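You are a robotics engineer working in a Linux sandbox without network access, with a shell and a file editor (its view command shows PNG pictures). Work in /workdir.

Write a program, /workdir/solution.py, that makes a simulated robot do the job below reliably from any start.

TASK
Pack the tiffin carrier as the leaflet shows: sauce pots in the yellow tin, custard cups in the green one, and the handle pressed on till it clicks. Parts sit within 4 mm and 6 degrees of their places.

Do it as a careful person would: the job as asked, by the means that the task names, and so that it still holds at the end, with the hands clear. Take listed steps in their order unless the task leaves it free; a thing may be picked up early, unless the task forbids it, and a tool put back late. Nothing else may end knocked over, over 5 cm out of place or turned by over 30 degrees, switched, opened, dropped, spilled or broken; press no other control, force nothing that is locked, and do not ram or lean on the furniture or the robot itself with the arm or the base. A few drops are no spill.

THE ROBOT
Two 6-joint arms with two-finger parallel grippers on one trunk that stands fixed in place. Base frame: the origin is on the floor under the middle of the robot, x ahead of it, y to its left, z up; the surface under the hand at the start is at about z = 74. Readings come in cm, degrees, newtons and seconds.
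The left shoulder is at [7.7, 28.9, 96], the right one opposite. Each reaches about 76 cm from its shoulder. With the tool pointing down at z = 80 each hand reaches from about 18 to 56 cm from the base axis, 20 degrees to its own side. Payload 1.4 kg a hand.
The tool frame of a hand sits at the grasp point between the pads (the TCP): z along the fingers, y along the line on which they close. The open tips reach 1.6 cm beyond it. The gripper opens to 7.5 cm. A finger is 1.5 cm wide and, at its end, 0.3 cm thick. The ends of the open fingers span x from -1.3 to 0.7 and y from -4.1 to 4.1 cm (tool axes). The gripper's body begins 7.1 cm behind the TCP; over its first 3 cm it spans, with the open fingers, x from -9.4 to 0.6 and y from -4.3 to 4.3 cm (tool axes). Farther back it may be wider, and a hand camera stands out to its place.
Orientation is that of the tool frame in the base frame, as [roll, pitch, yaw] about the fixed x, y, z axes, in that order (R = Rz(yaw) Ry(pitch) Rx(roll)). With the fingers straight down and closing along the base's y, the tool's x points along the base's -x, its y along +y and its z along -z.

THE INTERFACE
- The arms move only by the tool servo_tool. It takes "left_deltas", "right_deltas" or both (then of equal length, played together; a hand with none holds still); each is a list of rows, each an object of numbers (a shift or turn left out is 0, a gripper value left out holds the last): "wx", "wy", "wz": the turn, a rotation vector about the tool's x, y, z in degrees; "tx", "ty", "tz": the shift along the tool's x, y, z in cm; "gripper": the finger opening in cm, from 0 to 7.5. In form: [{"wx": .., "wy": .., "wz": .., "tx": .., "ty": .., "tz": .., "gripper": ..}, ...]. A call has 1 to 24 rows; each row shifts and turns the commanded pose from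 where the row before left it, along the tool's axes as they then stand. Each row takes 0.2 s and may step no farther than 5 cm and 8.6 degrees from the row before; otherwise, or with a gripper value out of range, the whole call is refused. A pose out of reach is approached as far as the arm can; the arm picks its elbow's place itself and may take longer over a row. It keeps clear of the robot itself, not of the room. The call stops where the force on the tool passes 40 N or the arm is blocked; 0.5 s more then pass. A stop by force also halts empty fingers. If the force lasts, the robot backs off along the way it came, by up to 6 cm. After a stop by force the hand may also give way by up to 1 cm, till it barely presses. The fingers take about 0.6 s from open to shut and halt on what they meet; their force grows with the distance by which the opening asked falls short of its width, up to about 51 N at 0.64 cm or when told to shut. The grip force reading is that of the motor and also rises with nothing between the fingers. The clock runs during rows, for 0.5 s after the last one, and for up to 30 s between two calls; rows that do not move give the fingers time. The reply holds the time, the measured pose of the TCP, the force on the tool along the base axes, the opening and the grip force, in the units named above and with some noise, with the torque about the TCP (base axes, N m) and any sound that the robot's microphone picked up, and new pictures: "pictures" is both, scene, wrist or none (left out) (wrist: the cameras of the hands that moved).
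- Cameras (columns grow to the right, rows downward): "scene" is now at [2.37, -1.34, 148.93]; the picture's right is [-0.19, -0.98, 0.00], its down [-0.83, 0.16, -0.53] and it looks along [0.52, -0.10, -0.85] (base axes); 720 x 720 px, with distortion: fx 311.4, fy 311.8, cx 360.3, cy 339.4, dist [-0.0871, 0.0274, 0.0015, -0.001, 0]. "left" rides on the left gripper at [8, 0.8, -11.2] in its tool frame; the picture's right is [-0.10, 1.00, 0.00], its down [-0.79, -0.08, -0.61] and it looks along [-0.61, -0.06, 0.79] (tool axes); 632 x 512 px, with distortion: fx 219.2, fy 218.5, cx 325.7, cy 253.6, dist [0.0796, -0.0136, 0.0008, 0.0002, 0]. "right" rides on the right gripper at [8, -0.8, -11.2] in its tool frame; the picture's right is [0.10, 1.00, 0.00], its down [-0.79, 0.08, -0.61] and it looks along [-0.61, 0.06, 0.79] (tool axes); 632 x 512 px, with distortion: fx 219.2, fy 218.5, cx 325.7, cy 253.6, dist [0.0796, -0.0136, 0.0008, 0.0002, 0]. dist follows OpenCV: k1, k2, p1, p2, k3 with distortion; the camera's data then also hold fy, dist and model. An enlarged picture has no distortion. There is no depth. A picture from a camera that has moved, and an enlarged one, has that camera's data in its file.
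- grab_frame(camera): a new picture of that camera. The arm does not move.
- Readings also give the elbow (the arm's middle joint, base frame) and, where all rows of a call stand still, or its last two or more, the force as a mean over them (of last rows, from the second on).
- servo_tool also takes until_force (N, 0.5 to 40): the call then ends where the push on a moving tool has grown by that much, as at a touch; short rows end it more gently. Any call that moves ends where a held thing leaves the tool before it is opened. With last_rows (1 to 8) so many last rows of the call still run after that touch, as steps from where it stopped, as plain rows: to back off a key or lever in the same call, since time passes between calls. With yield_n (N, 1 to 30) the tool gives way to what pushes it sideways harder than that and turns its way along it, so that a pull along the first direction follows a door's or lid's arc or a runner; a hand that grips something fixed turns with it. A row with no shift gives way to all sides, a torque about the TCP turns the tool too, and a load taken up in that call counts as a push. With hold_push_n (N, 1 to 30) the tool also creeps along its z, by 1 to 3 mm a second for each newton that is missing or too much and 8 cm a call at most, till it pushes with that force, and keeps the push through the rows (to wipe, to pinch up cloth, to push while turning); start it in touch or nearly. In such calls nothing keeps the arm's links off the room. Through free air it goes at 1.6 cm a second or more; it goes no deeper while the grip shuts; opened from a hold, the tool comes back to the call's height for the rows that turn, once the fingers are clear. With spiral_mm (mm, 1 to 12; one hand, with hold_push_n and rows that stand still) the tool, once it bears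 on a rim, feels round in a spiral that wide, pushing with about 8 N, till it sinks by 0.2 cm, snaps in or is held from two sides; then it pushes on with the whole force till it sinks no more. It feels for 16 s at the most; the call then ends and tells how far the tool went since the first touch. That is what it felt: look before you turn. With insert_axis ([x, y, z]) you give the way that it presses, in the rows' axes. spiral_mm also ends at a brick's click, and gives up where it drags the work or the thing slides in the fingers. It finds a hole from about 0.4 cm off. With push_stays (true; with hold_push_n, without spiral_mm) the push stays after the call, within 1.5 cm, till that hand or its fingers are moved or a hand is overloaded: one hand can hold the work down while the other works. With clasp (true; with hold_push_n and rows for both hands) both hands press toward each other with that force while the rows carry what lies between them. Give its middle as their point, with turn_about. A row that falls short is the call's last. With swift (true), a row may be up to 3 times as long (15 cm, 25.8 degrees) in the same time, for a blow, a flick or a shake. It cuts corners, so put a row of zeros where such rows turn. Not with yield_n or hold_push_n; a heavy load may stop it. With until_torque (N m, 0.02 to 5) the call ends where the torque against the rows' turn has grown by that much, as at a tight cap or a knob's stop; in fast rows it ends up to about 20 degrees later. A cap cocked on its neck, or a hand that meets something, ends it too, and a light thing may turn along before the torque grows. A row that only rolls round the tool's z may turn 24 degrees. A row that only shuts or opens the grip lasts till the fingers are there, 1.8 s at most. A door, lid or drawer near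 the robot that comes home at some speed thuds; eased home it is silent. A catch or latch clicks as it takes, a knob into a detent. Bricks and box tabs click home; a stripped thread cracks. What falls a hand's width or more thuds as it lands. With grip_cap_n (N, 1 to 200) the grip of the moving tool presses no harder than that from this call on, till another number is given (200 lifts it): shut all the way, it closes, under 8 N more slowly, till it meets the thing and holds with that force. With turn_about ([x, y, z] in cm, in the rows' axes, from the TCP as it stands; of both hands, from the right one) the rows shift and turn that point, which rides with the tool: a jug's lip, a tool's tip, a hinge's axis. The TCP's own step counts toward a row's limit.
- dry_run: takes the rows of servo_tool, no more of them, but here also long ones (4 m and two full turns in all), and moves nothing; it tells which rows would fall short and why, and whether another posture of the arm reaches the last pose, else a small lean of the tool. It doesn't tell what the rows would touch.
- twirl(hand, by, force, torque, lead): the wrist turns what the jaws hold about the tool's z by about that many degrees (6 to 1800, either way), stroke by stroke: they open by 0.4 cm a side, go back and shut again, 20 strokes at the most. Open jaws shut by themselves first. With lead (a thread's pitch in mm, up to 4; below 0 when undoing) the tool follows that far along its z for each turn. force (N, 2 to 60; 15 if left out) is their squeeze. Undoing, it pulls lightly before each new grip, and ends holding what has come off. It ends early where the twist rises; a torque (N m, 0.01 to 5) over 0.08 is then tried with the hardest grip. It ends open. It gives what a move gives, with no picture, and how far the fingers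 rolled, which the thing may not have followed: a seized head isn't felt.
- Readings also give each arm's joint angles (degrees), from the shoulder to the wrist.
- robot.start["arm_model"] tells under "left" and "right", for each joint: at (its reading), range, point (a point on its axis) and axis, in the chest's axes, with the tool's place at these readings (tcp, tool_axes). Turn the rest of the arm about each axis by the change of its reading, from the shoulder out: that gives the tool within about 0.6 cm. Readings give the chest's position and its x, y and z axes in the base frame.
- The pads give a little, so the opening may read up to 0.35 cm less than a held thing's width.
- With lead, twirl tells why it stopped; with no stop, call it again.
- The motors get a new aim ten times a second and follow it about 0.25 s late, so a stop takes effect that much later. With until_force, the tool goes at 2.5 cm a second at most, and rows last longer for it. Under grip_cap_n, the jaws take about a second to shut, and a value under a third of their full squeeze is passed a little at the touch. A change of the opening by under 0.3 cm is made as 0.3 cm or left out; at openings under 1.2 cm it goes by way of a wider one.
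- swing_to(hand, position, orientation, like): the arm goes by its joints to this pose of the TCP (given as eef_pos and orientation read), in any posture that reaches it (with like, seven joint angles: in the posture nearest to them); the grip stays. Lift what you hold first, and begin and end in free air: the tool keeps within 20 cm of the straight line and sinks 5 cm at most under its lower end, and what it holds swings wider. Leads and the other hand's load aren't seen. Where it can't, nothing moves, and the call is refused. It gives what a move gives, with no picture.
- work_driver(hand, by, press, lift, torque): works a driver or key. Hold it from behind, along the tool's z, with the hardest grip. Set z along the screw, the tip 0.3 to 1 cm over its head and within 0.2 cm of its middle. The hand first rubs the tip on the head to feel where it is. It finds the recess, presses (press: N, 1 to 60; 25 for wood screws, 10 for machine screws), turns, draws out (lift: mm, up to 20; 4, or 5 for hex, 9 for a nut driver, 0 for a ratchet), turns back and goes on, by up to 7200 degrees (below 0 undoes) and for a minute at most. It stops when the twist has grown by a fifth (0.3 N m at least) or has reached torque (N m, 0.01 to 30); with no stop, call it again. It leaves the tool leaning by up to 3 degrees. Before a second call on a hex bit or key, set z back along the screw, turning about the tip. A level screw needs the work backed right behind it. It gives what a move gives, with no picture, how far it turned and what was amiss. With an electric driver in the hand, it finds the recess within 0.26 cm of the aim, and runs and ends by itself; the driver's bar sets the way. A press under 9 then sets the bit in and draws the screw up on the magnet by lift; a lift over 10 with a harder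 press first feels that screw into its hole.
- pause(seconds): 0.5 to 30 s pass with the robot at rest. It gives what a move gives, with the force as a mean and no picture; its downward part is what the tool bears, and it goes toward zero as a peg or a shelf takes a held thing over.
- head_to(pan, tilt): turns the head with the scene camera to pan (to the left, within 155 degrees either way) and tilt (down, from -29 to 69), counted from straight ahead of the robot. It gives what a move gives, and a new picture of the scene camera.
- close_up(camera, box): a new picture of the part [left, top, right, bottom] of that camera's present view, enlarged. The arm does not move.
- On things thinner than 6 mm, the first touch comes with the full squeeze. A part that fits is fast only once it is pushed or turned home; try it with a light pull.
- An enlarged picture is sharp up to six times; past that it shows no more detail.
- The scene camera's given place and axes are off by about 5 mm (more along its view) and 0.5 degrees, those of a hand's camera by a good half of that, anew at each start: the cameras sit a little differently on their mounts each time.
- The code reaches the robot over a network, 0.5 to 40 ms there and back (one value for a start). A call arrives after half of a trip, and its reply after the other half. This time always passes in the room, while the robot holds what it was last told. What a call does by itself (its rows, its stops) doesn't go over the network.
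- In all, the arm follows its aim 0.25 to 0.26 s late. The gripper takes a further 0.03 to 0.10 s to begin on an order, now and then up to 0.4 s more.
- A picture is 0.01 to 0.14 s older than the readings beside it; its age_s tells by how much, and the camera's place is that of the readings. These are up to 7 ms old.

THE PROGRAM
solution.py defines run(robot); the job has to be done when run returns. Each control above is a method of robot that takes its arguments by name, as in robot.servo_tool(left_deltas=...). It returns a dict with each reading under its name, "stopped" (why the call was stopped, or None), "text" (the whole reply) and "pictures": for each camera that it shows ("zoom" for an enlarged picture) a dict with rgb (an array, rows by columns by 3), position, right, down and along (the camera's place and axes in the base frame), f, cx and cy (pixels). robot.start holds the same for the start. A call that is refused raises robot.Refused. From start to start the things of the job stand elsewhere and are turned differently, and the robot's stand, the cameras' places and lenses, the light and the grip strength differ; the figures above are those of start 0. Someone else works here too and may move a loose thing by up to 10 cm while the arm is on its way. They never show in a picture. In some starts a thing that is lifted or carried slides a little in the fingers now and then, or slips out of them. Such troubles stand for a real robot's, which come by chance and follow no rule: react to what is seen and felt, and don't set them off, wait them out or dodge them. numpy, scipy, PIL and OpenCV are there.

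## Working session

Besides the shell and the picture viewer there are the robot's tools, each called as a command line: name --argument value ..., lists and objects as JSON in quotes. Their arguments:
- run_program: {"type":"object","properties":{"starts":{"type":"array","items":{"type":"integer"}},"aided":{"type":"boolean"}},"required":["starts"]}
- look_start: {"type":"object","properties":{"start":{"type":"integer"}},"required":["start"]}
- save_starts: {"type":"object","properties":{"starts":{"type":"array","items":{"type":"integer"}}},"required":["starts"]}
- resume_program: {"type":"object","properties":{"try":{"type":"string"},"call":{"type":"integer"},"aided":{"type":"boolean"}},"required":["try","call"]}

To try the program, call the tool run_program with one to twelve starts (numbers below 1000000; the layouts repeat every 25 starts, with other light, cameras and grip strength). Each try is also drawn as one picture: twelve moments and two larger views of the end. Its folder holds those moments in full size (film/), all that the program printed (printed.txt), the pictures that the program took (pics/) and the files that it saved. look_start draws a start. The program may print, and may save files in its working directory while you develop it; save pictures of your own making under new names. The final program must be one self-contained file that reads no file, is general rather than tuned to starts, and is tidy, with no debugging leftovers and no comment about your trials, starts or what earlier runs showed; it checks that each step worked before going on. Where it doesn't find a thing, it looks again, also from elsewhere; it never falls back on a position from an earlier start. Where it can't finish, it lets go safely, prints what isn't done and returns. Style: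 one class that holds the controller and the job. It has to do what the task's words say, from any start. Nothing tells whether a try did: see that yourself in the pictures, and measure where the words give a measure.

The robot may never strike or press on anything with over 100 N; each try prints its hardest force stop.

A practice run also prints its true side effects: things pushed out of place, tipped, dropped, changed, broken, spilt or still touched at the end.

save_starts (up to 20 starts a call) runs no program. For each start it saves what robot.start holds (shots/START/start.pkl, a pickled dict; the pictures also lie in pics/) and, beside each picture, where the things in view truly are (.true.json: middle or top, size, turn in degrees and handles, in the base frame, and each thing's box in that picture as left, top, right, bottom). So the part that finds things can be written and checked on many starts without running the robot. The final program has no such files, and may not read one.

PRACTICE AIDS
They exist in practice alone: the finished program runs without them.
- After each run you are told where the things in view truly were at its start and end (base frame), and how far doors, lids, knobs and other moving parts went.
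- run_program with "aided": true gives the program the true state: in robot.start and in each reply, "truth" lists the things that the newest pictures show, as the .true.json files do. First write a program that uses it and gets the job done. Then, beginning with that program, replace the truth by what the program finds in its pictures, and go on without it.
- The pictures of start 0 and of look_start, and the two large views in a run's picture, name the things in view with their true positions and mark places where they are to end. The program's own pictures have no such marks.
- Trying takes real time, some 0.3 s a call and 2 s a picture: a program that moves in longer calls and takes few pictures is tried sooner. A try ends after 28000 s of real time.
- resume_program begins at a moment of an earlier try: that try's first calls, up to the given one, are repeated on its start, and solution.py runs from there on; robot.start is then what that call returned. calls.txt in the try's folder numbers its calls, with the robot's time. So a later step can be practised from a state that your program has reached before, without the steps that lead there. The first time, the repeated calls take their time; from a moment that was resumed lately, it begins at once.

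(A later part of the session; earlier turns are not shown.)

```bash
cd /workdir && cat src/1_geometry.py src/2_shapes.py
```

```text
"""Packs the tiffin carrier in the leaflet's order and presses its handle on.

Lengths are in cm and angles in degrees. A pose is a 4 x 4 matrix. A part's own frame lies in the middle
of its underside, with z up and x along the line of the rods. The world is what the scene camera sees;
the hands' errors against it are estimated from the pictures as the job goes on.
"""
import contextlib
import itertools
import math

import cv2
import numpy as np
from numpy.linalg import inv, norm
from scipy.spatial import ConvexHull
from scipy.spatial.transform import Rotation

X, Y, Z = np.eye(3)

SIDE = {"left": 1, "right": -1}
UPPER_ARM, FOREARM, ELBOW_BEND, WRIST = 26.4, 25.224, 13.79, 7.4
TCP_FROM_WRIST = np.array([4.4, 0.0, 16.64])
JOINT_MIN = np.array([-100.0, -80.0, 26.0, -87.0, 15.0, -118.0])
JOINT_MAX = np.array([100.0, 110.0, 165.0, 87.0, 165.0, 118.0])
STICK_SLIP = np.array([0.05, 0.08, 0.1, 0.3, 0.08, 0.08])
STIFFNESS = np.array([120.0, 120.0, 110.0, 20.0, 20.0, 17.0])  # N cm for a degree
PLATE_FRONT, PLATE_TOP, COLUMN_RADIUS = 15.5, 85.5, 6.5
STRETCHED = 55.0  # under this elbow angle, small moves grow rough
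PARKED = np.array([-45.0, -14.0, 94.0, 82.0, 90.0, 0.0])

BASE_TOP, ROD_X, ROD_TOP, SLOT_X = 0.76, 6.8, 17.7, 2.65
TIN_FLOOR, TIN_RIM, LUG_BOTTOM, LUG_PLAY = 0.72, 5.0, 3.2, 0.15
GRIP_Z, GRIP_RADIUS = 4.75, 1.0
SEATS = {"blue tin": 0.79, "yellow tin": 5.27, "green tin": 9.75, "lid": 14.12, "handle": 16.4}
PAD = np.array([-0.15, 0.0, 0.8])
SOFT_GRIP = {"pot": 15, "cup": 10}
ON_ITS_SIDE = {"pot": (82,), "cup": (61, 85)}
RIGHTING_STEP = 72
REGRASP_COST = 2.0
SIZE_ERROR = 0.005
CELL = 0.15  # of the view from above
LEFTMOST = 47.0
STEPS = ("blue tin", "yellow tin", "first pot", "second pot", "green tin", "first cup", "second cup", "lid", "handle")
HOLDER = {"pot": "yellow tin", "cup": "green tin"}
TINS = ("blue tin", "yellow tin", "green tin")
KIND = {"frame": "frame", "blue tin": "rice tin", "yellow tin": "tin", "first pot": "pot", "second pot": "pot",
        "green tin": "tin", "first cup": "cup", "second cup": "cup", "lid": "lid", "handle": "handle",
        "peg board": "board"}


# ---------------------------------------------------------------- poses and the arms' geometry

def unit(v):
    return v / norm(v, axis=-1, keepdims=True)


def pose(rotation, position=(0, 0, 0)):
    m = np.eye(4)
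    m[:3, :3], m[:3, 3] = rotation, position
    return m


def shift(v):
    return pose(np.eye(3), v)


def turn(axis, degrees):
    return pose(cv2.Rodrigues(axis * math.radians(degrees))[0])


def apply(m, points):
    return points @ m[:3, :3].T + m[:3, 3]


def change(a, b, point=np.zeros(3)):
    """Shift of a body's point and turn of the body, in world axes, from pose a to pose b."""
    spin = Rotation.from_matrix(b[:3, :3] @ a[:3, :3].T).as_rotvec(degrees=True)
    return np.r_[apply(b, point) - apply(a, point), spin]


def changed(a, step, point=np.zeros(3)):
    """The pose that lies this change away from a."""
    pivot = apply(a, point)
    return shift(pivot + step[:3]) @ turn(step[3:], 1) @ shift(-pivot) @ a


def yaw(m):
    return math.degrees(math.atan2(m[1, 0], m[0, 0]))


def lean(m):
    return math.degrees(math.acos(min(1.0, max(-1.0, m[2, 2]))))


def tipped(m):
    """The lean of a thing that is too far over to fall back on its base, else 0."""
    return lean(m) if lean(m) > 40 else 0.0


def shoulder(hand):
    return np.array([6.0, 30.0 * SIDE[hand], 96.0])


def forward(hand, q):
    """The tool's pose at the joint angles q."""
    side = SIDE[hand]
    angles = np.radians([q[1], q[1] + q[2] - ELBOW_BEND, q[1] + q[2] + q[3]])
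    links = np.array([UPPER_ARM, FOREARM, WRIST])
    wrist = [2 + links @ np.sin(angles), 0, links @ np.cos(angles)]
    return (shift(shoulder(hand)) @ turn(Z, -side * q[0]) @ shift(wrist) @ turn(Y, q[1] + q[2] + q[3])
            @ turn(X, side * (90 - q[4])) @ turn(Z, -side * q[5]) @ shift(TCP_FROM_WRIST))


def backward(hand, tool):
    """The elbow-up joint angles for a tool pose, regardless of their limits; None where it is out of reach."""
    side = SIDE[hand]
    x, y, z = apply(tool, -TCP_FROM_WRIST) - shoulder(hand)
    azimuth = math.degrees(math.atan2(y, x))
    r = turn(Z, -azimuth) @ tool
    pitch = math.atan2(r[0, 2], r[2, 2]) % (2 * math.pi)
    out, up = math.hypot(x, y) - 2 - WRIST * math.sin(pitch), z - WRIST * math.cos(pitch)
    cosine = (out ** 2 + up ** 2 - UPPER_ARM ** 2 - FOREARM ** 2) / (2 * UPPER_ARM * FOREARM)
    if abs(cosine) > 1:
        return None
    elbow = math.acos(cosine)
    upper = math.atan2(out, up) - math.atan2(FOREARM * math.sin(elbow), UPPER_ARM + FOREARM * cosine)
    upper, elbow, pitch, swing, roll = np.degrees(
        [upper, elbow, pitch, math.asin(np.clip(-r[1, 2], -1, 1)), math.atan2(r[1, 0], r[1, 1])])
    elbow += ELBOW_BEND
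    return np.array([-side * azimuth, upper, elbow, pitch - upper - elbow, 90 - side * swing, -side * roll])


def link_poses(hand, q):
    """The poses of the upper arm and of the forearm, each with its z along it."""
    upper = shift(shoulder(hand)) @ turn(Z, -SIDE[hand] * q[0]) @ shift(2 * X) @ turn(Y, q[1])
    return upper, upper @ shift(UPPER_ARM * Z) @ turn(Y, q[2] - ELBOW_BEND)


def motor_gap(hand, tool, cloud):
    """The gap between a cloud of points and the wrist's motor, which stands out on the arm's outer side."""
    wrist = apply(tool, -TCP_FROM_WRIST)
    outward = unit(np.cross(tool[:3, 2], np.cross(Z, wrist - shoulder(hand))))
    return norm(cloud - (wrist + 6 * outward), axis=1).min(initial=math.inf) - 5


def dead_band(q):
    """About how far a joint's aim has to be turned back before friction lets the joint follow."""
    return np.array([0.62, 1.6 + 0.9 * math.sin(math.radians(q[1])), 1.8, 1.3, 1.2, 1.0])


# ---------------------------------------------------------------- models of the parts and of the hand
# An edge sample is a row of: point (3), tangent (3), radius of the rod whose outline it is, contrast
# (-1: brighter inside, 1: darker inside, 0: either) and where it shows (1: near side, -1: far side, 0: both).

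def ring(radius, z, count, x=0.0, contrast=0, side=0, rounding=0.0):
    angles = (np.arange(count) + 0.5) * 2 * np.pi / count
    out = np.c_[np.cos(angles), np.sin(angles), np.zeros(count)]
    return np.c_[radius * out + [x, 0, z], np.cross(Z, out), np.tile([rounding, contrast, side], (count, 1))]


def line(a, b, count, contrast=0, radius=0.0):
    a, b = np.array(a, float), np.array(b, float)
    share = (np.arange(count)[:, None] + 0.5) / count
    return np.c_[a + share * (b - a), np.tile(np.r_[unit(b - a), radius, contrast, 0], (count, 1))]


def polyline(corners, counts, contrast=0):
    return np.vstack([line(a, b, count, contrast) for a, b, count in zip(corners, corners[1:], counts)])


def flanks(a, b, radius, count, contrast=0):
    return np.vstack([line(a, b, count, contrast, radius), line(b, a, count, contrast, radius)])


def hoops(radius, heights, x=0.0, count=None):
    return np.vstack([ring(radius, z, count or int(14 * radius) + 4, x)[:, :3] for z in heights])


def lattice(xs, ys, zs):
    return np.array(list(itertools.product(xs, ys, zs)), float)


def solid(points):
    """The planes that bound the points' convex hull."""
    return np.unique(np.round(ConvexHull(points).equations, 4), axis=0)


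def drum(radius, bottom, top, x=0.0):
    return hoops(radius, (bottom, top), x, 24 if radius > 3 else 12)


def shape(edges, pieces, cloud, symmetry=180, bowls=()):
    """Edges to match, convex pieces that hide things (bowls: those open on top) and a cloud to keep clear of."""
    cloud = np.vstack(cloud)
    centre = (cloud.min(0) + cloud.max(0)) / 2
    return {"edges": np.vstack(edges), "pieces": pieces, "solids": [solid(piece) for piece in pieces], "bowls": bowls,
            "cloud": cloud, "centre": centre, "size": norm(cloud - centre, axis=1).max(),
            "turns": range(0, 360, symmetry)}


def resting(model, spot, heading, tilt):
    """The pose of a thing that touches a level surface, with its middle over a spot and tipped towards a heading."""
    place = turn(Z, heading) @ turn(Y, tilt) @ shift(-model["centre"])
    return shift(spot - Z * apply(place, np.vstack(model["pieces"]))[:, 2].min()) @ place


def moved_edges(m, edges):
    return np.c_[apply(m, edges[:, :3]), edges[:, 3:6] @ m[:3, :3].T, edges[:, 6:]]


def assembly(parts):
    """One shape made of several, given as pairs of shape and pose."""
    pieces, bowls = [], []
    for model, place in parts:
        bowls += [len(pieces) + index for index in model["bowls"]]
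        pieces += [apply(place, piece) for piece in model["pieces"]]
    return shape([moved_edges(place, model["edges"]) for model, place in parts], pieces,
                 [apply(place, model["cloud"]) for model, place in parts], bowls=bowls)


def tin_shape(divided, covered=False):
    edges = [flanks([0, 0, 0.8], [0, 0, 4.4], 5.5, 8)]
    if covered:
        edges += [ring(5.53, 4.79, 50, contrast=1, side=1), ring(5.49, 4.97, 50, contrast=-1, side=1)]
    else:
        edges += [ring(5.23, 4.72, 70, contrast=-1, side=-1), ring(5.3, 5.02, 70, contrast=-1, side=1),
                  ring(5.53, 4.85, 50, side=1), ring(5.5, 4.98, 50, side=-1), ring(5.5, 0.52, 40, side=1)]
    pieces, cloud = [drum(5.35, 0.5, 4.87)], [hoops(5.5, (0.5, 2, 3.5, 5)), hoops(5.2, (2, 3.5, 5))]
    for s in (-1, 1):
        edges += [ring(1.1, 4.22, 24, s * ROD_X), ring(0.43, 4.22, 16, s * ROD_X, contrast=1),
                  ring(1.1, 3.24, 12, s * ROD_X, side=1)]
        pieces.append(drum(1.1, 3.24, 4.22, s * ROD_X))
        cloud.append(hoops(1.1, (3.2, 4.2), s * ROD_X))
        if divided:
            edges.append(line([0.14 * s, -4.9 * s, 3.2], [0.14 * s, 4.9 * s, 3.2], 20, contrast=-1))
            cloud.append(lattice([0.14 * s], np.linspace(-5, 5, 21), (2, 3.2)))
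    return shape(edges, pieces, cloud, bowls=[] if covered else [0])


def frame_shape():
    edges, pieces = [ring(5.4, BASE_TOP, 70, contrast=-1)], [drum(5.38, 0, BASE_TOP)]
    cloud = [hoops(radius, [BASE_TOP]) for radius in (1.5, 3.5, 5.4)]
    for s in (-1, 1):
        tab = np.array([[5.6, -1.07, 0.62], [7.87, -1.07, 0.62], [7.87, 1.07, 0.62], [5.6, 1.07, 0.62]]) * [s, s, 1]
        edges += [polyline(tab, (6, 6, 6), contrast=-1), ring(0.2, 17.6, 8, s * ROD_X, side=-1),
                  flanks([s * ROD_X, 0, 1.2], [s * ROD_X, 0, 14], 0.27, 24),
                  flanks([s * ROD_X, 0, 14], [s * ROD_X, 0, 17.3], 0.27, 12)]
        pieces += [drum(0.25, 0, 17.6, s * ROD_X), np.vstack([tab * [1, 1, 0], tab * [1, 1, 0.95]])]
        cloud += [tab * [1, 1, 0], hoops(0.3, np.linspace(0.5, ROD_TOP, 36), s * ROD_X, 4)]
    return shape(edges, pieces, cloud)


def pot_shape():
    edges = [ring(2.0, 2.9, 40, side=1), ring(2.1, 2.85, 40, side=-1), ring(1.81, 0.05, 40),
             ring(2.1, 2.1, 30), flanks([0, 0, 2.2], [0, 0, 2.75], 2.1, 4),
             flanks([0, 0, 0.2], [0, 0, 2], 1.87, 6)]
    return shape(edges, [drum(2.05, 2.2, 2.8), drum(1.75, 0, 2.2)], [hoops(2.1, (0, 1.5, 2.9)), hoops(1, [2.9])], 15)


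def cup_shape():
    belly = ring(1.3, 0.95, 30, side=1, rounding=0.66)
    edges = [ring(2.11, 2.7, 50), ring(1.95, 2.7, 40, side=1), ring(1.9, 2.32, 40, side=-1),
             ring(2.08, 2.44, 36, contrast=-1, side=1), ring(2.08, 2.05, 36, contrast=1, side=1), ring(1.46, 0, 30),
             belly, belly * [1, 1, 1, -1, -1, -1, 1, 1, 1], flanks([0, 0, 1.2], [0, 0, 2.6], 2.06, 6)]
    foot, knee, rim = (hoops(radius, [z], count=16) for radius, z in ((1.42, 0.03), (1.9, 0.9), (2.0, 2.65)))
    cloud = [hoops(2.1, (0, 1.5, 2.7)), hoops(1, [2.7])]
    return shape(edges, [np.vstack([knee, rim]), np.vstack([foot, knee])], cloud, 15, bowls=[0])


def lid_shape():
    edges = [ring(5.52, 0.88, 90, contrast=-1), ring(5.51, 0.62, 60, contrast=-1, side=1),
             ring(1.04, 3.02, 24, contrast=1, side=-1), ring(1.04, 1.37, 24, contrast=1, side=1),
             flanks([0, 0, 1.5], [0, 0, 2.9], 1.04, 6)]
    cloud = [hoops(5.5, (0, 0.9)), hoops(3.5, [1.0]), hoops(1.05, (1.5, 3.2))]
    return shape(edges, [drum(0.9, 1, 3.1), np.vstack([drum(5.4, 0.1, 0.8), drum(1, 1, 1.25)])], cloud, 15)


def handle_shape():
    length, width, under, over = 7.65, 0.85, 1.38, 1.68
    along = shift(Z * GRIP_Z) @ turn(Y, 90)
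    edges = [flanks([-3.75, 0, GRIP_Z], [3.75, 0, GRIP_Z], GRIP_RADIUS, 14)]
    pieces = [lattice((-length, length), (-width, width), (under, over)),
              apply(along, drum(GRIP_RADIUS - 0.03, -4.05, 4.05))]
    cloud = [lattice(np.linspace(-length, length, 31), (-width, width), (under, over)),
             apply(along, hoops(GRIP_RADIUS, np.linspace(-4, 4, 13), count=12))]
    for s in (-1, 1):
        edges += [line([-length, s * width, z], [length, s * width, z], 14) for z in (under, over)]
        edges += [line([s * length, -width, z], [s * length, width, z], 3) for z in (under, over)]
        end = moved_edges(along, ring(0.8, s * 4.03, 10))
        wire = np.array([[5.67, 0, 1.8], [5.67, 0, 3.66], [5.52, 0, 4.2], [5.12, 0, 4.6], [4.58, 0, GRIP_Z],
                         [4.1, 0, GRIP_Z]]) * [s, 1, 1]
        edges += [flanks(a, b, 0.26, count) for a, b, count in zip(wire, wire[1:], (8, 2, 2, 2, 2))]
        edges += [end, ring(0.79, -0.02, 20, s * ROD_X), flanks([s * ROD_X, 0, 0.15], [s * ROD_X, 0, 1.3], 0.79, 5)]
        pieces.append(drum(0.76, 0, under, s * ROD_X))
        cloud += [hoops(0.8, (0, 0.7), s * ROD_X), wire, lattice([5.67 * s], [0], (2.4, 3))]
    return shape(edges, pieces, cloud)


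def board_shape():
    top = np.array([[8.5, -2.5, 1], [8.5, 2.5, 1], [-8.5, 2.5, 1], [-8.5, -2.5, 1], [8.5, -2.5, 1]])
    edges = [polyline(top, (10, 30, 10, 30))]
    edges += [flanks([s * ROD_X, 0, 1.1], [s * ROD_X, 0, 2.2], 0.25, 4) for s in (-1, 1)]
    cloud = [lattice(np.linspace(-8.5, 8.5, 35), np.linspace(-2.5, 2.5, 11), [1]), top * [1, 1, 0]]
    cloud += [hoops(0.25, (1.6, 2.3), s * ROD_X) for s in (-1, 1)]
    return shape(edges, [lattice((-8.5, 8.5), (-2.5, 2.5), (0, 0.95))], cloud)


def finger_outline(opening):
    """The edges of both fingers as the hand's camera sees them, in the tool's frame."""
    corners = np.array([[-4.47, 0.19, -2.86], [-1.63, 0, 0.29], [-0.44, 0, 1.6], [0.53, 0.03, 1.6], [0.6, 0.27, 1.6],
                        [0.62, 0.74, -1.15], [0.62, 1.79, -3.63]]) + Y * opening / 2
    edges = [polyline(corners * [1, s, 1], (14, 7, 4, 3, 10, 14)) for s in (-1, 1)]
    return shape(edges, [], [corners, corners * [1, -1, 1]])


def hand_pieces(hand, opening):
    """Corners of the convex pieces of a hand: the fingers' sections, body, wrist, camera stalk and camera."""
    sections = [(1.6, -0.44, 0.3), (-1.15, -2.9, 0.75), (-4, -6.3, 2.0), (-5, -9, 2.3), (-7.1, -9.4, 2.3)]
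    layers = [lattice((back, 0.6), (opening / 2, opening / 2 + thick), [z]) for z, back, thick in sections]
    pieces = [np.vstack(pair) * [1, s, 1] for s in (-1, 1) for pair in zip(layers, layers[1:])]
    y = 0.8 * SIDE[hand]
    return pieces + [lattice((-9.4, 0.6), (-4.3, 4.3), (-10.5, -7.1)), hoops(4.2, (-28, -10.5), -4.4, 10),
                     lattice((-1, 7), (y - 0.7, y + 0.7), (-13, -11.3)),
                     lattice((6.4, 10), (y - 1.6, y + 1.6), (-13.3, -9.7))]


def pinch(x, y, lowest, heading, tilt):
    """A tool pose with its pads over (x, y), its tips down to lowest and its fingers leaning towards heading."""
    tool = turn(Z, heading) @ turn(Y, 180 - tilt)
    pad = apply(tool, PAD)
    tip = apply(tool, np.array([[-0.44, 0, 1.6], [0.6, 0, 1.6]]))[:, 2].min()
    return shift([x - pad[0], y - pad[1], lowest - tip]) @ tool


def grasp_of(tool, width, play, force, cost):
    """A way to hold a part: the tool's pose in the part's frame, the width held and the fingers' play on each side."""
    return {"tool": tool, "width": width, "play": play, "force": force, "cost": cost}


def handle_grasp(roll, tilt):
    tool = shift(Z * GRIP_Z) @ turn(X, roll) @ pinch(0, 0, -0.55, 0, tilt)
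    return grasp_of(tool, 2 * GRIP_RADIUS, 0.6, 200, abs(roll) / 60 + tilt / 25)


def righting_grasps(kind):
    """The ways to hold a tipped pot or cup across its axis, from all round, with the pads clear of the table."""
    return [grasp_of(shift(Z * (1.5 + 0.6 * math.cos(math.radians(angle)))) @ turn(Y, 180 - angle) @ shift(-PAD),
                     4.2, 0.7, SOFT_GRIP[kind], 0) for angle in range(-180, 180, 6)]


def grasps(kind):
    """The ways to hold a kind of part."""
    def wall(lowest, cost):
        return [grasp_of(turn(Z, -s * 8) @ pinch(0, s * 5.35, lowest, 0, tilt), 0.3, 0.9, 200, cost + abs(tilt) / 25)
                for s in (-1, 1) for tilt in (0, 10, 20, 30, 40)]

    tilts = (-8, 0, 8, 16, 25, 35, 45, 52)
    if kind == "rice tin":
        return wall(3.7, 0)
    if kind == "tin":
        return wall(2.6, 2) + [grasp_of(pinch(0, 0, 1.5, 90, tilt), 0.3, 1.0, 200, abs(tilt - 15) / 25)
                               for tilt in (0, 8, 16, 25, 35, 45)]
    if kind in ("pot", "cup"):
        lowest = 1.45 if kind == "pot" else 1.25
        return [grasp_of(pinch(0, 0, lowest, 0, tilt), 4.2, 0.7, SOFT_GRIP[kind], (tilt / 22) ** 2) for tilt in tilts]
    if kind == "lid":
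        return [grasp_of(pinch(0, 0, 1.6, 0, tilt), 2.1, 1.0, 40, abs(tilt - 10) / 25) for tilt in tilts]
    if kind == "frame":
        return [grasp_of(pinch(ROD_X, 0, 12.5, heading, tilt), 0.6, 1.2, 200, abs(tilt - 16) / 25)
                for heading in (-90, 90) for tilt in (8, 16, 25, 35)]
    return [handle_grasp(roll, tilt) for size in (0, 30, 60, 70, 80, 90, 105, 120) for roll in {-size, size}
            for tilt in (0, 15, 30, 45)]
```

```bash
cd /workdir && cat src/4_motion.py src/6_planning.py
```

```text
def body_of(pieces):
    """A hand, with what it holds, as convex pieces for measuring gaps and for hiding things."""
    solids = [solid(piece) for piece in pieces]
    corners = np.vstack(pieces)
    centre = (corners.min(0) + corners.max(0)) / 2
    return {"solids": solids, "bowls": (), "planes": np.vstack(solids), "corners": corners, "centre": centre,
            "firsts": np.cumsum([0] + [len(planes) for planes in solids[:-1]]),
            "size": norm(corners - centre, axis=1).max(), "low": corners.min(0) - 3, "high": corners.max(0) + 3}


def gap(body, tool, cloud):
    """The gap between a body at a tool pose and a cloud of points, up to 3."""
    points = (cloud - tool[:3, 3]) @ tool[:3, :3]
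    points = points[((points > body["low"]) & (points < body["high"])).all(1)]
    if not len(points):
        return 3.0
    heights = body["planes"][:, :3] @ points.T + body["planes"][:, 3:]
    return min(3.0, np.maximum.reduceat(heights, body["firsts"]).min())


class TiffinPacker:
    """The arms' controller and the job. A step that goes wrong raises RuntimeError and is then tried anew."""

    def __init__(self, robot):
        self.robot = robot
        self.reply = robot.start
        self.lenses = dict(robot.start["pictures"])
        self.shapes = {"frame": frame_shape(), "rice tin": tin_shape(False), "tin": tin_shape(True),
                       "pot": pot_shape(), "cup": cup_shape(), "lid": lid_shape(), "handle": handle_shape(),
                       "board": board_shape(), "covered tin": tin_shape(False, True),
                       "link": body_of([drum(4.3, -3, FOREARM + 3)])}
        self.bodies = {}
        self.arms = {}
        for hand in SIDE:
            read = self.read_joints(hand)
            self.arms[hand] = {
                "aim": read, "way": np.ones(6), "friction": np.ones(6), "opening": 7.5,
                "mount": inv(forward(hand, read)) @ picture_pose(self.lenses[hand]),
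                "error": np.zeros(9), "covariance": np.diag([2.0] * 3 + [3.0] * 3 + [0.7] * 3) ** 2, "seen at": None}
        self.levelling = np.eye(4)
        self.table = 74.0
        self.table_edge = np.array([30.0, -62.0])
        self.backdrop = np.zeros((0, 3))
        self.places = {}
        self.packed = {}
        self.held = None
        self.attempts = []
        self.daring = 0.0
        self.sounds = ""

    # ------------------------------------------------------------ moving the arms

    def read_joints(self, hand):
        rotation = Rotation.from_euler("xyz", self.reply[hand + "_orientation"], degrees=True).as_matrix()
        q = backward(hand, pose(rotation, self.reply[hand + "_eef_pos"]))
        return np.delete(self.reply[hand + "_joint angles"], 2) if q is None else q

    def tool(self, hand, q=None):
        """Where the tool truly is at these joint readings, or at the present ones."""
        error = self.arms[hand]["error"]
        return shift(error[6:]) @ forward(hand, (self.read_joints(hand) if q is None else q) + error[:6])

    def joints(self, hand, tool):
        """The joint readings that put the tool truly at a pose; None where the arm cannot."""
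        error = self.arms[hand]["error"]
        q = backward(hand, shift(-error[6:]) @ tool)
        if q is None:
            return None
        q -= error[:6]
        return q if ((q > JOINT_MIN) & (q < JOINT_MAX)).all() else None

    def jacobian(self, hand, point, q=None):
        """How a point of the tool shifts, and how the tool turns, for a degree of each joint."""
        q = self.read_joints(hand) if q is None else q
        return np.column_stack([change(self.tool(hand, q), self.tool(hand, q + step), point) for step in np.eye(6)])

    def servo(self, hand, rows, **options):
        self.reply = self.robot.servo_tool(**{hand + "_deltas": rows}, **options)
        self.sounds += self.reply.get("heard", "")
        trouble = self.reply["stopped"] or self.reply.get(hand + " hand out of reach, approached as far as the arm can")
        if trouble:
            self.arms[hand]["aim"] = self.read_joints(hand)
            if "left the tool" in trouble:
                self.held = None
            raise RuntimeError(f"the {hand} arm was stopped: {trouble}")

    def aim(self, hand, aims, **options):
        """Sends the arm's aim through these joint angles, in rows of an allowed length."""
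        arm, todo, rows = self.arms[hand], [*aims, aims[-1]], []
        last = arm["aim"]
        while todo:
            step = change(np.eye(4), inv(forward(hand, last)) @ forward(hand, todo[0]))
            if norm(step[:3]) > 4.5 or norm(step[3:]) > 8:
                todo.insert(0, (last + todo[0]) / 2)
                continue
            rows.append(dict(zip(("tx", "ty", "tz", "wx", "wy", "wz"), step.tolist())))
            last = todo.pop(0)
            if len(rows) == 24 or not todo:
                self.servo(hand, rows, **options)
                arm["aim"], rows = last, []

    def follow(self, hand, path, **options):
        """Takes the joint readings along a path, leading each joint by what its friction holds back."""
        arm, aims = self.arms[hand], []
        reached = self.read_joints(hand)
        lead = np.clip(arm["aim"] - reached, -8, 8)
        for target in path:
            turning = (target - reached) * arm["way"] < -0.06
            arm["way"] = np.where(turning, -arm["way"], arm["way"])
            lead = lead + turning * arm["way"] * arm["friction"] * dead_band(target)
            reached = np.where((target - reached) * arm["way"] > 0, target, reached)
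            aims.append(np.clip(reached + lead, JOINT_MIN - [5, 5, 10, 0, 5, 0], JOINT_MAX))
        self.aim(hand, aims, **options)

    def line(self, hand, start, end, step=1.0):
        """The joint path along a straight line between two tool poses; None where it leaves the arm's reach."""
        whole = change(start, end)
        count = max(1, math.ceil(max(norm(whole[:3]), norm(whole[3:]) / 3) / step))
        path = [self.joints(hand, changed(start, whole * k / count)) for k in range(1, count + 1)]
        return None if any(q is None for q in path) else path

    def go_straight(self, hand, end, step=1.0, **options):
        path = self.line(hand, self.tool(hand), end, step)
        if path is None:
            raise RuntimeError(f"the {hand} arm cannot reach its aim")
        self.follow(hand, path, **options)

    def nudge(self, hand, rest, jacobian):
        """Makes a small correction with those joints whose sticking spoils it least, and learns their friction."""
        arm, before = self.arms[hand], self.read_joints(hand)
        steps = [np.linalg.pinv(jacobian * used) @ rest for used in itertools.product((0, 1), repeat=6)]

        def spoilt(step):
            slip = STICK_SLIP * (abs(step) > 1e-6) * np.where(step * arm["way"] < 0, 1.6, 1) + 0.1 * abs(step)
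            return norm(rest - jacobian @ step) ** 2 + norm(jacobian * slip) ** 2

        step, way = min(steps[1:], key=spoilt), arm["way"]
        self.follow(hand, [before + step])
        short = (before + step - self.read_joints(hand)) * arm["way"] * (way != arm["way"])
        arm["friction"] = np.clip(arm["friction"] + 0.6 * short / dead_band(before), 0.4, 1.6)

    def mouth(self):
        """The height, on the held part, at which it first meets its place."""
        return LUG_BOTTOM if self.held["name"] in TINS else 0.0

    def settle(self, hand, end, tolerance):
        """Corrects the tool's pose until it, or the part it holds, is within the tolerance."""
        point = apply(self.held["hold"], Z * self.mouth()) if self.held else np.zeros(3)
        weights = np.array([1, 1, 0.7, 0.05, 0.05, 0.1])
        tolerance *= 1 + max(STRETCHED - self.read_joints(hand)[2], 0) / 12
        for _ in range(6):
            rest = weights * change(self.tool(hand), end, point)
            if norm(rest) < tolerance:
                break
            if norm(rest) > 1:
                self.go_straight(hand, end, 1.5)
            else:
                self.nudge(hand, rest, weights[:, None] * self.jacobian(hand, point))

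    def set_opening(self, hand, opening):
        self.arms[hand]["opening"] = opening
        if abs(self.reply[hand + "_opening"] - opening) > 0.15:
            self.servo(hand, [{"gripper": opening}] * 2, grip_cap_n=200)

    # ------------------------------------------------------------ finding a clear way

    def model(self, name):
        return self.shapes[KIND[name]]

    def book(self, name, place):
        """Makes a part one with the frame, at a pose against it; None takes it out again."""
        self.packed = {key: value for key, value in {**self.packed, name: place}.items() if value is not None}
        self.places.pop(name, None)
        top = max([0] + [SEATS[key] for key in self.packed if key in SEATS])
        parts = [(self.model(key), value) if value[2, 3] > top - 0.5 or key == "lid"
                 else (self.shapes["covered tin"], value)
                 for key, value in self.packed.items() if key in SEATS or value[2, 3] > top]
        self.shapes["frame"] = assembly([(frame_shape(), np.eye(4))] + parts)

    def unbook(self, name):
        """Makes a packed part a thing of its own again."""
        place = self.places["frame"] @ self.packed[name]
        self.book(name, None)
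        self.places[name] = place

    def standing(self, *but):
        """Name and pose of every known thing that is not in a hand; what is packed counts as part of the frame."""
        return [(name, place) for name, place in self.places.items() if name not in but]

    def cloud(self, *but):
        return np.vstack([self.backdrop] + [apply(place, self.model(name)["cloud"])
                                            for name, place in self.standing(*but)])

    def body(self, hand, opening):
        key = hand, round(opening, 1)
        if key not in self.bodies:
            self.bodies[key] = body_of(hand_pieces(*key))
        return self.bodies[key]

    @staticmethod
    def clearance(hand, body, tool, cloud):
        return min(gap(body, tool, cloud), motor_gap(hand, tool, cloud))

    def room_gaps(self, body, tool):
        """A body's gaps to the table and to the wall beside the table."""
        low = apply(tool, body["corners"]).min(0)
        return low[2] - self.table, low[1] - (self.table_edge[1] - 3)

    def own_gap(self, hand, q):
        """A hand's gap, at these joint readings, to the plate that carries the arms and to its own arm's column."""
        corners = self.body(hand, 4.0)["corners"]
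        x, y, z = apply(forward(hand, q), corners[corners[:, 2] > -14]).T
        column = np.hypot(x - shoulder(hand)[0], y - shoulder(hand)[1]) - COLUMN_RADIUS
        return min(np.maximum(x - PLATE_FRONT, z - PLATE_TOP).min(), column.min())

    def sweep(self, hand, start, end):
        """A joint path between two tool poses that keeps a held part upright."""
        a, b = self.joints(hand, start), self.joints(hand, end)
        count = math.ceil(max(norm(start[:3, 3] - end[:3, 3]) / 2, abs(b - a).max() / 5, 1))
        path = []
        for share in (1 - np.cos(np.arange(1, count + 1) * np.pi / count)) / 2:
            q = a + share * (b - a)
            if self.held and self.held["name"] != "handle":
                tool = self.tool(hand, q)
                up = unit((1 - share) * start[2, :3] + share * end[2, :3])
                q = self.joints(hand, changed(tool, np.r_[0, 0, 0, np.degrees(np.cross(tool[:3, :3] @ up, Z))]))
                if q is None:
                    return None
            path.append(q)
        return path

    def raised(self, hand, tool, height):
        """The tool pose raised by a height, and drawn in towards the shoulder where the reach demands it."""
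        inward = unit((shoulder(hand) - tool[:3, 3]) * [1, 1, 0])
        for back in (0, 3, 6, 10, 15) if height else (0,):
            via = shift(height * Z + back * inward) @ tool
            if self.joints(hand, shift(-inward * (height > 0)) @ via) is not None:
                return via
        return None

    def route(self, hand, end, margin, detours):
        """The joint path to a tool pose that best keeps the margin: up, across and down; None if there is none."""
        start, cloud = self.tool(hand), self.cloud()
        pieces = hand_pieces(hand, self.arms[hand]["opening"])
        if self.held:
            pieces += [apply(self.held["hold"], piece) for piece in self.model(self.held["name"])["pieces"]]
        body = body_of(pieces)

        def room(tool):
            return min(self.clearance(hand, body, tool, cloud), *self.room_gaps(body, tool))

        tightest = min(room(start), room(end), 1.0) - 0.5

        def price(path):
            total = 0.0 if path else math.inf
            for q in path or ():
                clear = room(self.tool(hand, q))
                if clear < tightest:
                    return math.inf
                total += 10 * max(margin - clear, 0) ** 3 + 10 * max(2 - self.own_gap(hand, q), 0) ** 3
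                total += (max(q[2] - 140, 0) / 5) ** 2
            return total

        def ways_out(tool):
            for height in (0, 4, 8, 13, 19):
                top = self.raised(hand, tool, height)
                up = None if top is None else self.line(hand, tool, top, 1.5)
                cost = height + price(up)
                for aside in [np.zeros(3), *detours] if cost < math.inf else ():
                    onward = self.line(hand, top, shift(aside) @ top, 1.5) if aside.any() else []
                    if onward is not None:
                        yield cost + (norm(aside) + price(onward) if onward else 0), shift(aside) @ top, up + onward

        least, best = math.inf, None
        pairs = sorted(itertools.product(ways_out(start), ways_out(end)), key=lambda pair: pair[0][0] + pair[1][0])
        for (up_cost, top, up), (down_cost, over, down) in pairs[:300]:
            if up_cost + down_cost >= least:
                break
            across = self.sweep(hand, top, over)
            cost = up_cost + down_cost + price(across)
            if cost < least:
                least, best = cost, up + across + down[-2::-1] + [self.joints(hand, end)]
        return best

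    def travel(self, hand, end, margin=2.5):
        path = self.route(hand, end, margin, ()) or self.route(hand, end, margin, hoops(12, (0, 7), count=6))
        if path is None:
            raise RuntimeError(f"the {hand} arm has no clear way")
        self.follow(hand, path)

    def park(self, hand):
        """Takes an empty hand out of the scene camera's sight; there an aim that has come adrift shows and is reset."""
        if abs(self.read_joints(hand) - PARKED).max() > 5:
            self.travel(hand, self.tool(hand, PARKED))
        if abs(self.arms[hand]["aim"] - self.read_joints(hand)).max() > 2.5:
            self.arms[hand]["aim"] = self.read_joints(hand)

    # ------------------------------------------------------------ choosing grasps and places

    def slots(self, name):
        """The poses, against the frame, where a part belongs; pots and cups go half way with their tin's play."""
        if name == "lid":
            return [shift([*self.packed["green tin"][:2, 3], SEATS[name]])]
        if name in SEATS:
            return [shift(Z * SEATS[name])]
        middle = self.packed[HOLDER[KIND[name]]][:3, 3] * [0.5, 0.5, 1]
        slots = [shift(middle + [s * SLOT_X, 0, TIN_FLOOR]) for s in (-1, 1)]
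        others = [*self.packed.values(), *(inv(self.places["frame"]) @ place for _, place in self.standing(name))]
        return [slot for slot in slots if all(norm((slot - other)[:3, 3]) > 1.5 for other in others)]

    def stances(self, name, spot, tilt):
        """The poses in which a part may be left on a spot of the table, tipped by so much; the handle lies flat."""
        if name == "handle":
            lying = shift(0.9 * Z) @ turn(X, 88) @ shift(-2.9 * Z)
            return [shift(spot) @ turn(Z, angle) @ lying for angle in range(0, 360, 45)]
        if KIND[name] in HOLDER and tilt:
            return [resting(self.model(name), spot, angle, tilt) for angle in range(0, 360, 30 if tilt < 150 else 360)]
        step = 30 if len(self.model(name)["turns"]) == 2 else 180
        return [shift(spot) @ turn(Z, angle) for angle in range(0, 180, step)]

    def at_frame(self, name, place):
        """Whether a part at this pose is on, in or over the frame."""
        return name != "frame" and "frame" in self.places and norm(
            apply(place, self.model(name)["centre"])[:2] - self.places["frame"][:2, 3]) < 5.0

    def rise(self, name, place):
        """How far a part has to go straight up from a place before it is free."""
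        if not self.at_frame(name, place):
            return 1.5 if name == "frame" else 3.0
        top = ROD_TOP
        if KIND[name] in HOLDER:
            top = max([0] + [self.packed[tin][2, 3] + TIN_RIM for tin in TINS if tin in self.packed])
        return max(1.5, self.table + top + 1.2 - (apply(place, self.model(name)["cloud"])[:, 2].min()))

    def depth(self, name, place, tool, back):
        """How far a tool has to draw back along a direction before its fingertips are clear of a part."""
        return max(0, (apply(place, self.model(name)["cloud"]) @ back).max() - apply(tool, 1.6 * Z) @ back)

    def strain(self, hand, tool):
        """A cost that grows as a pose takes the arm near its limits."""
        q = self.joints(hand, tool)
        if q is None:
            return math.inf
        slack, room = np.minimum(q - JOINT_MIN, JOINT_MAX - q), self.own_gap(hand, q)
        if slack.min() < 2.5 or room < 0.8:
            return math.inf
        twist = ((q[4] - 90) / 60) ** 2 + (q[5] / 170) ** 2
        limits = 2 * (np.maximum(1 - slack / [10, 10, 35, 12, 25, 16], 0) ** 2).sum()
        return limits + twist + (max(STRETCHED - q[2], 0) / 8) ** 2 + max(2.5 - room, 0) ** 2

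    def access(self, hand, name, place, grasp, cloud):
        """How to get at a part at a place with a grasp: cost, the fingers' opening and the direction to draw back."""
        tool, rise = place @ grasp["tool"], self.rise(name, place)
        best, least_gap = {"cost": math.inf}, (-0.1 if self.held or self.at_frame(name, place) else 0.25) - self.daring
        level_jaws = abs(tool[2, 1]) < 0.35
        if tool[2, 2] > 0.1 or KIND[name] in HOLDER and (tool[2, 2] > -0.3 or not level_jaws):
            return best
        strain = max(self.strain(hand, shift(Z * z) @ tool) for z in (-0.5, 0, rise))
        if strain == math.inf:
            return best
        strain += 8 * max(0.6 - self.exposure(hand, tool, name, place), 0)
        if self.held:
            strain += abs(self.joints(hand, tool) - self.read_joints(hand))[4:].sum() / 150
        own = apply(place, self.model(name)["cloud"])
        for play, penalty in ((grasp["play"], 0), (grasp["play"] / 2, 5 if self.held else 0.8)):
            body = self.body(hand, grasp["width"] + 2 * play)
            floor, wall = self.room_gaps(body, tool)
            if floor < least_gap - 0.1 or wall < 1 or penalty + strain > best["cost"]:
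                break
            lifted = min(self.clearance(hand, body, shift(Z * z) @ tool, cloud)
                         for z in np.linspace(0, rise, 2 + int(rise / 2.5)))
            for back in [Z] * int(level_jaws) + [-tool[:3, 2]] if lifted > least_gap else ():
                way = [shift(back * d) @ tool for d in np.linspace(0, self.depth(name, place, tool, back) + 2.5, 5)]
                tight = min(lifted, *(self.clearance(hand, body, step, cloud) for step in way[1:]))
                if tight > least_gap and min(gap(body, step, own) for step in way[:-1]) > 0.05:
                    cost = (max(strain, self.strain(hand, way[-1])) + 2 * max(1.8 - tight, 0) ** 2
                            + 8 * max(0.5 - tight, 0) + 4 * max(0.5 - floor, 0) + penalty + grasp["cost"] / 2)
                    if cost < best["cost"]:
                        best = {"cost": cost, "place": place, "opening": grasp["width"] + 2 * play, "back": back}
        return best

    def options(self, hand, name, places, grasp_list):
        """For each grasp that works at one of the places, by its index, the best access."""
        found, cloud = {}, self.cloud(name)
        for index, grasp in grasp_list.items():
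            best = min((self.access(hand, name, place @ turn(Z, angle), grasp, cloud)
                        for place in places for angle in self.model(name)["turns"]), key=lambda entry: entry["cost"])
            if best["cost"] < math.inf:
                found[index] = best
        return found

    def free_spots(self, name, preference):
        """Points of the table where a part has room, with their costs, the cheapest first."""
        others = self.cloud(name)
        others = others[others[:, 2] < self.table + 8, :2]
        radius = norm(self.model(name)["cloud"][:, :2], axis=1).max()
        tall, spots = self.places.get("frame", np.eye(4))[:2, 3], []
        for x, y in itertools.product(np.arange(self.table_edge[0] + radius + 4, 56, 2), np.arange(-46, 30, 2.0)):
            room = norm(others - [x, y], axis=1).min() - radius
            if room > 0.5:
                crowding = max(5 - room, 0) ** 2 / 6 + max(18 - norm(tall - [x, y]), 0) ** 2 / 16
                spots.append((preference(np.array([x, y, self.table])) + crowding, x, y))
        return [(cost, np.array([x, y, self.table])) for cost, x, y in sorted(spots)]

    def plan(self, name, goals):
        """The cheapest way to bring a part to one of the goals: hand, grasp, how it is taken, and where it is left.

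        Where no one grasp serves both ends well, the part is first left on a free spot of the table.
        """
        tilt = tipped(self.places[name]) if KIND[name] in HOLDER else 0
        grasp_list = dict(enumerate((righting_grasps if tilt or tipped(goals[0]) else grasps)(KIND[name])))
        taking = {hand: self.options(hand, name, [self.places[name]], grasp_list) for hand in SIDE}
        leaving = {hand: self.options(hand, name, goals, grasp_list) for hand in SIDE}

        def cheapest(first, second):
            return min(((first[hand][index]["cost"] + second[hand][index]["cost"]
                         + self.attempts.count((name, hand, index)), hand, index) for hand in SIDE
                        for index in first[hand] if index in second[hand]), default=(math.inf, None, None))

        least, hand, index = cheapest(taking, leaving)
        best = hand, index, goals
        ends = sum(min((way["cost"] for hand in SIDE for way in found[hand].values()), default=math.inf)
                   for found in (taking, leaving))
        if least > ends + REGRASP_COST + 1:
            spots = self.free_spots(name, lambda spot: sum(max(norm((spot - shoulder(hand))[:2]) - 42, 0) ** 2 / 80
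                                                           for hand in SIDE if taking[hand] or hand == "right"))
            stops = [(cost, place) for cost, spot in spots[:40:4] for place in self.stances(name, spot, tilt)]
            for spot_cost, place in stops:
                if ends + spot_cost + REGRASP_COST + 0.5 > least:
                    break
                there = {hand: self.options(hand, name, [place], {index: grasp_list[index] for index in grasp_list
                                                                  if index in taking[hand] or index in leaving[hand]})
                         for hand in SIDE}
                cost, hand, index = cheapest(taking, there)
                cost += cheapest(there, leaving)[0] + spot_cost + REGRASP_COST
                if cost < least:
                    least, best = cost, (hand, index, [place])
        if least == math.inf:
            self.daring = min(self.daring + 0.2, 0.4)
            raise RuntimeError(f"no grasp brings the {name} to its place")
        hand, index, goals = best
        self.attempts.append((name, hand, index))
        return hand, grasp_list[index], taking[hand][index], goals

    def righting_goals(self, name):
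        """Poses on free spots in which a tipped pot or cup is one step nearer to upright."""
        here = self.places[name]
        spots = self.free_spots(name, lambda spot: norm(spot - here[:3, 3]) / 12 + min(
            abs(norm((spot - shoulder(hand))[:2]) - 38) for hand in SIDE) / 4)
        tilt = max(lean(here) - RIGHTING_STEP, 0)
        return [place for _, spot in spots[:20:4] for place in self.stances(name, spot, tilt)]

    def pressing_grasp(self):
        """The hand, grasp and access with which a push down on the resting handle bends the wrist least."""
        place, cloud, found = self.places["handle"], self.cloud("handle"), []
        for hand, roll, tilt, angle in itertools.product(SIDE, range(-15, 16, 5), (0, 8, 15), (0, 180)):
            grasp = handle_grasp(roll, tilt)
            way = self.access(hand, "handle", place @ turn(Z, angle), grasp, cloud)
            if way["cost"] < math.inf:
                levers = self.jacobian(hand, np.zeros(3), self.joints(hand, way["place"] @ grasp["tool"]))[2, 3:]
                found.append((way["cost"] + 20 * norm(levers) + self.attempts.count(("press", hand)), hand, grasp, way))
        if not found:
            raise RuntimeError("no hand reaches the handle from above")
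        _, hand, grasp, way = min(found, key=lambda entry: entry[0])
        self.attempts.append(("press", hand))
        return hand, grasp, way

    def awkwardness(self, frame):
        """How badly a pose of the frame suits the right arm, which wants it at mid reach with the rods abreast."""
        x, y = (frame[:3, 3] - shoulder("right"))[:2]
        azimuth = math.degrees(math.atan2(y, x))
        askew = (yaw(frame) - azimuth) % 180 - 90
        return ((math.hypot(x, y) - 43) / 3.5) ** 2 + (askew / 16) ** 2 + ((azimuth - 28) / 30) ** 2

    def frame_goals(self):
        """Better poses for the frame, the best first; none if it stands well enough."""
        here, others = self.places["frame"], self.cloud("frame")
        body = body_of([drum(5.5, 0, 6)] + [drum(1.1, 0, 6, s * ROD_X) for s in (-1, 1)])
        found = []
        for azimuth, reach, askew in itertools.product(range(-10, 60, 2), np.arange(39, 48, 1.0), (-12, -6, 0, 6, 12)):
            spot = shoulder("right") + apply(turn(Z, azimuth), reach * X)
            place = shift([*spot[:2], self.table]) @ turn(Z, azimuth + 90 + askew)
            room = gap(body, place, others)
            if room > 1.2 and spot[0] > self.table_edge[0] + 8:
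                found.append((self.awkwardness(place) + (3 - room) ** 2 + norm((place - here)[:2, 3]) / 12, place))
        found.sort(key=lambda entry: entry[0])
        return [place for cost, place in found[:60:6] if cost + 1.0 < self.awkwardness(here)]
```

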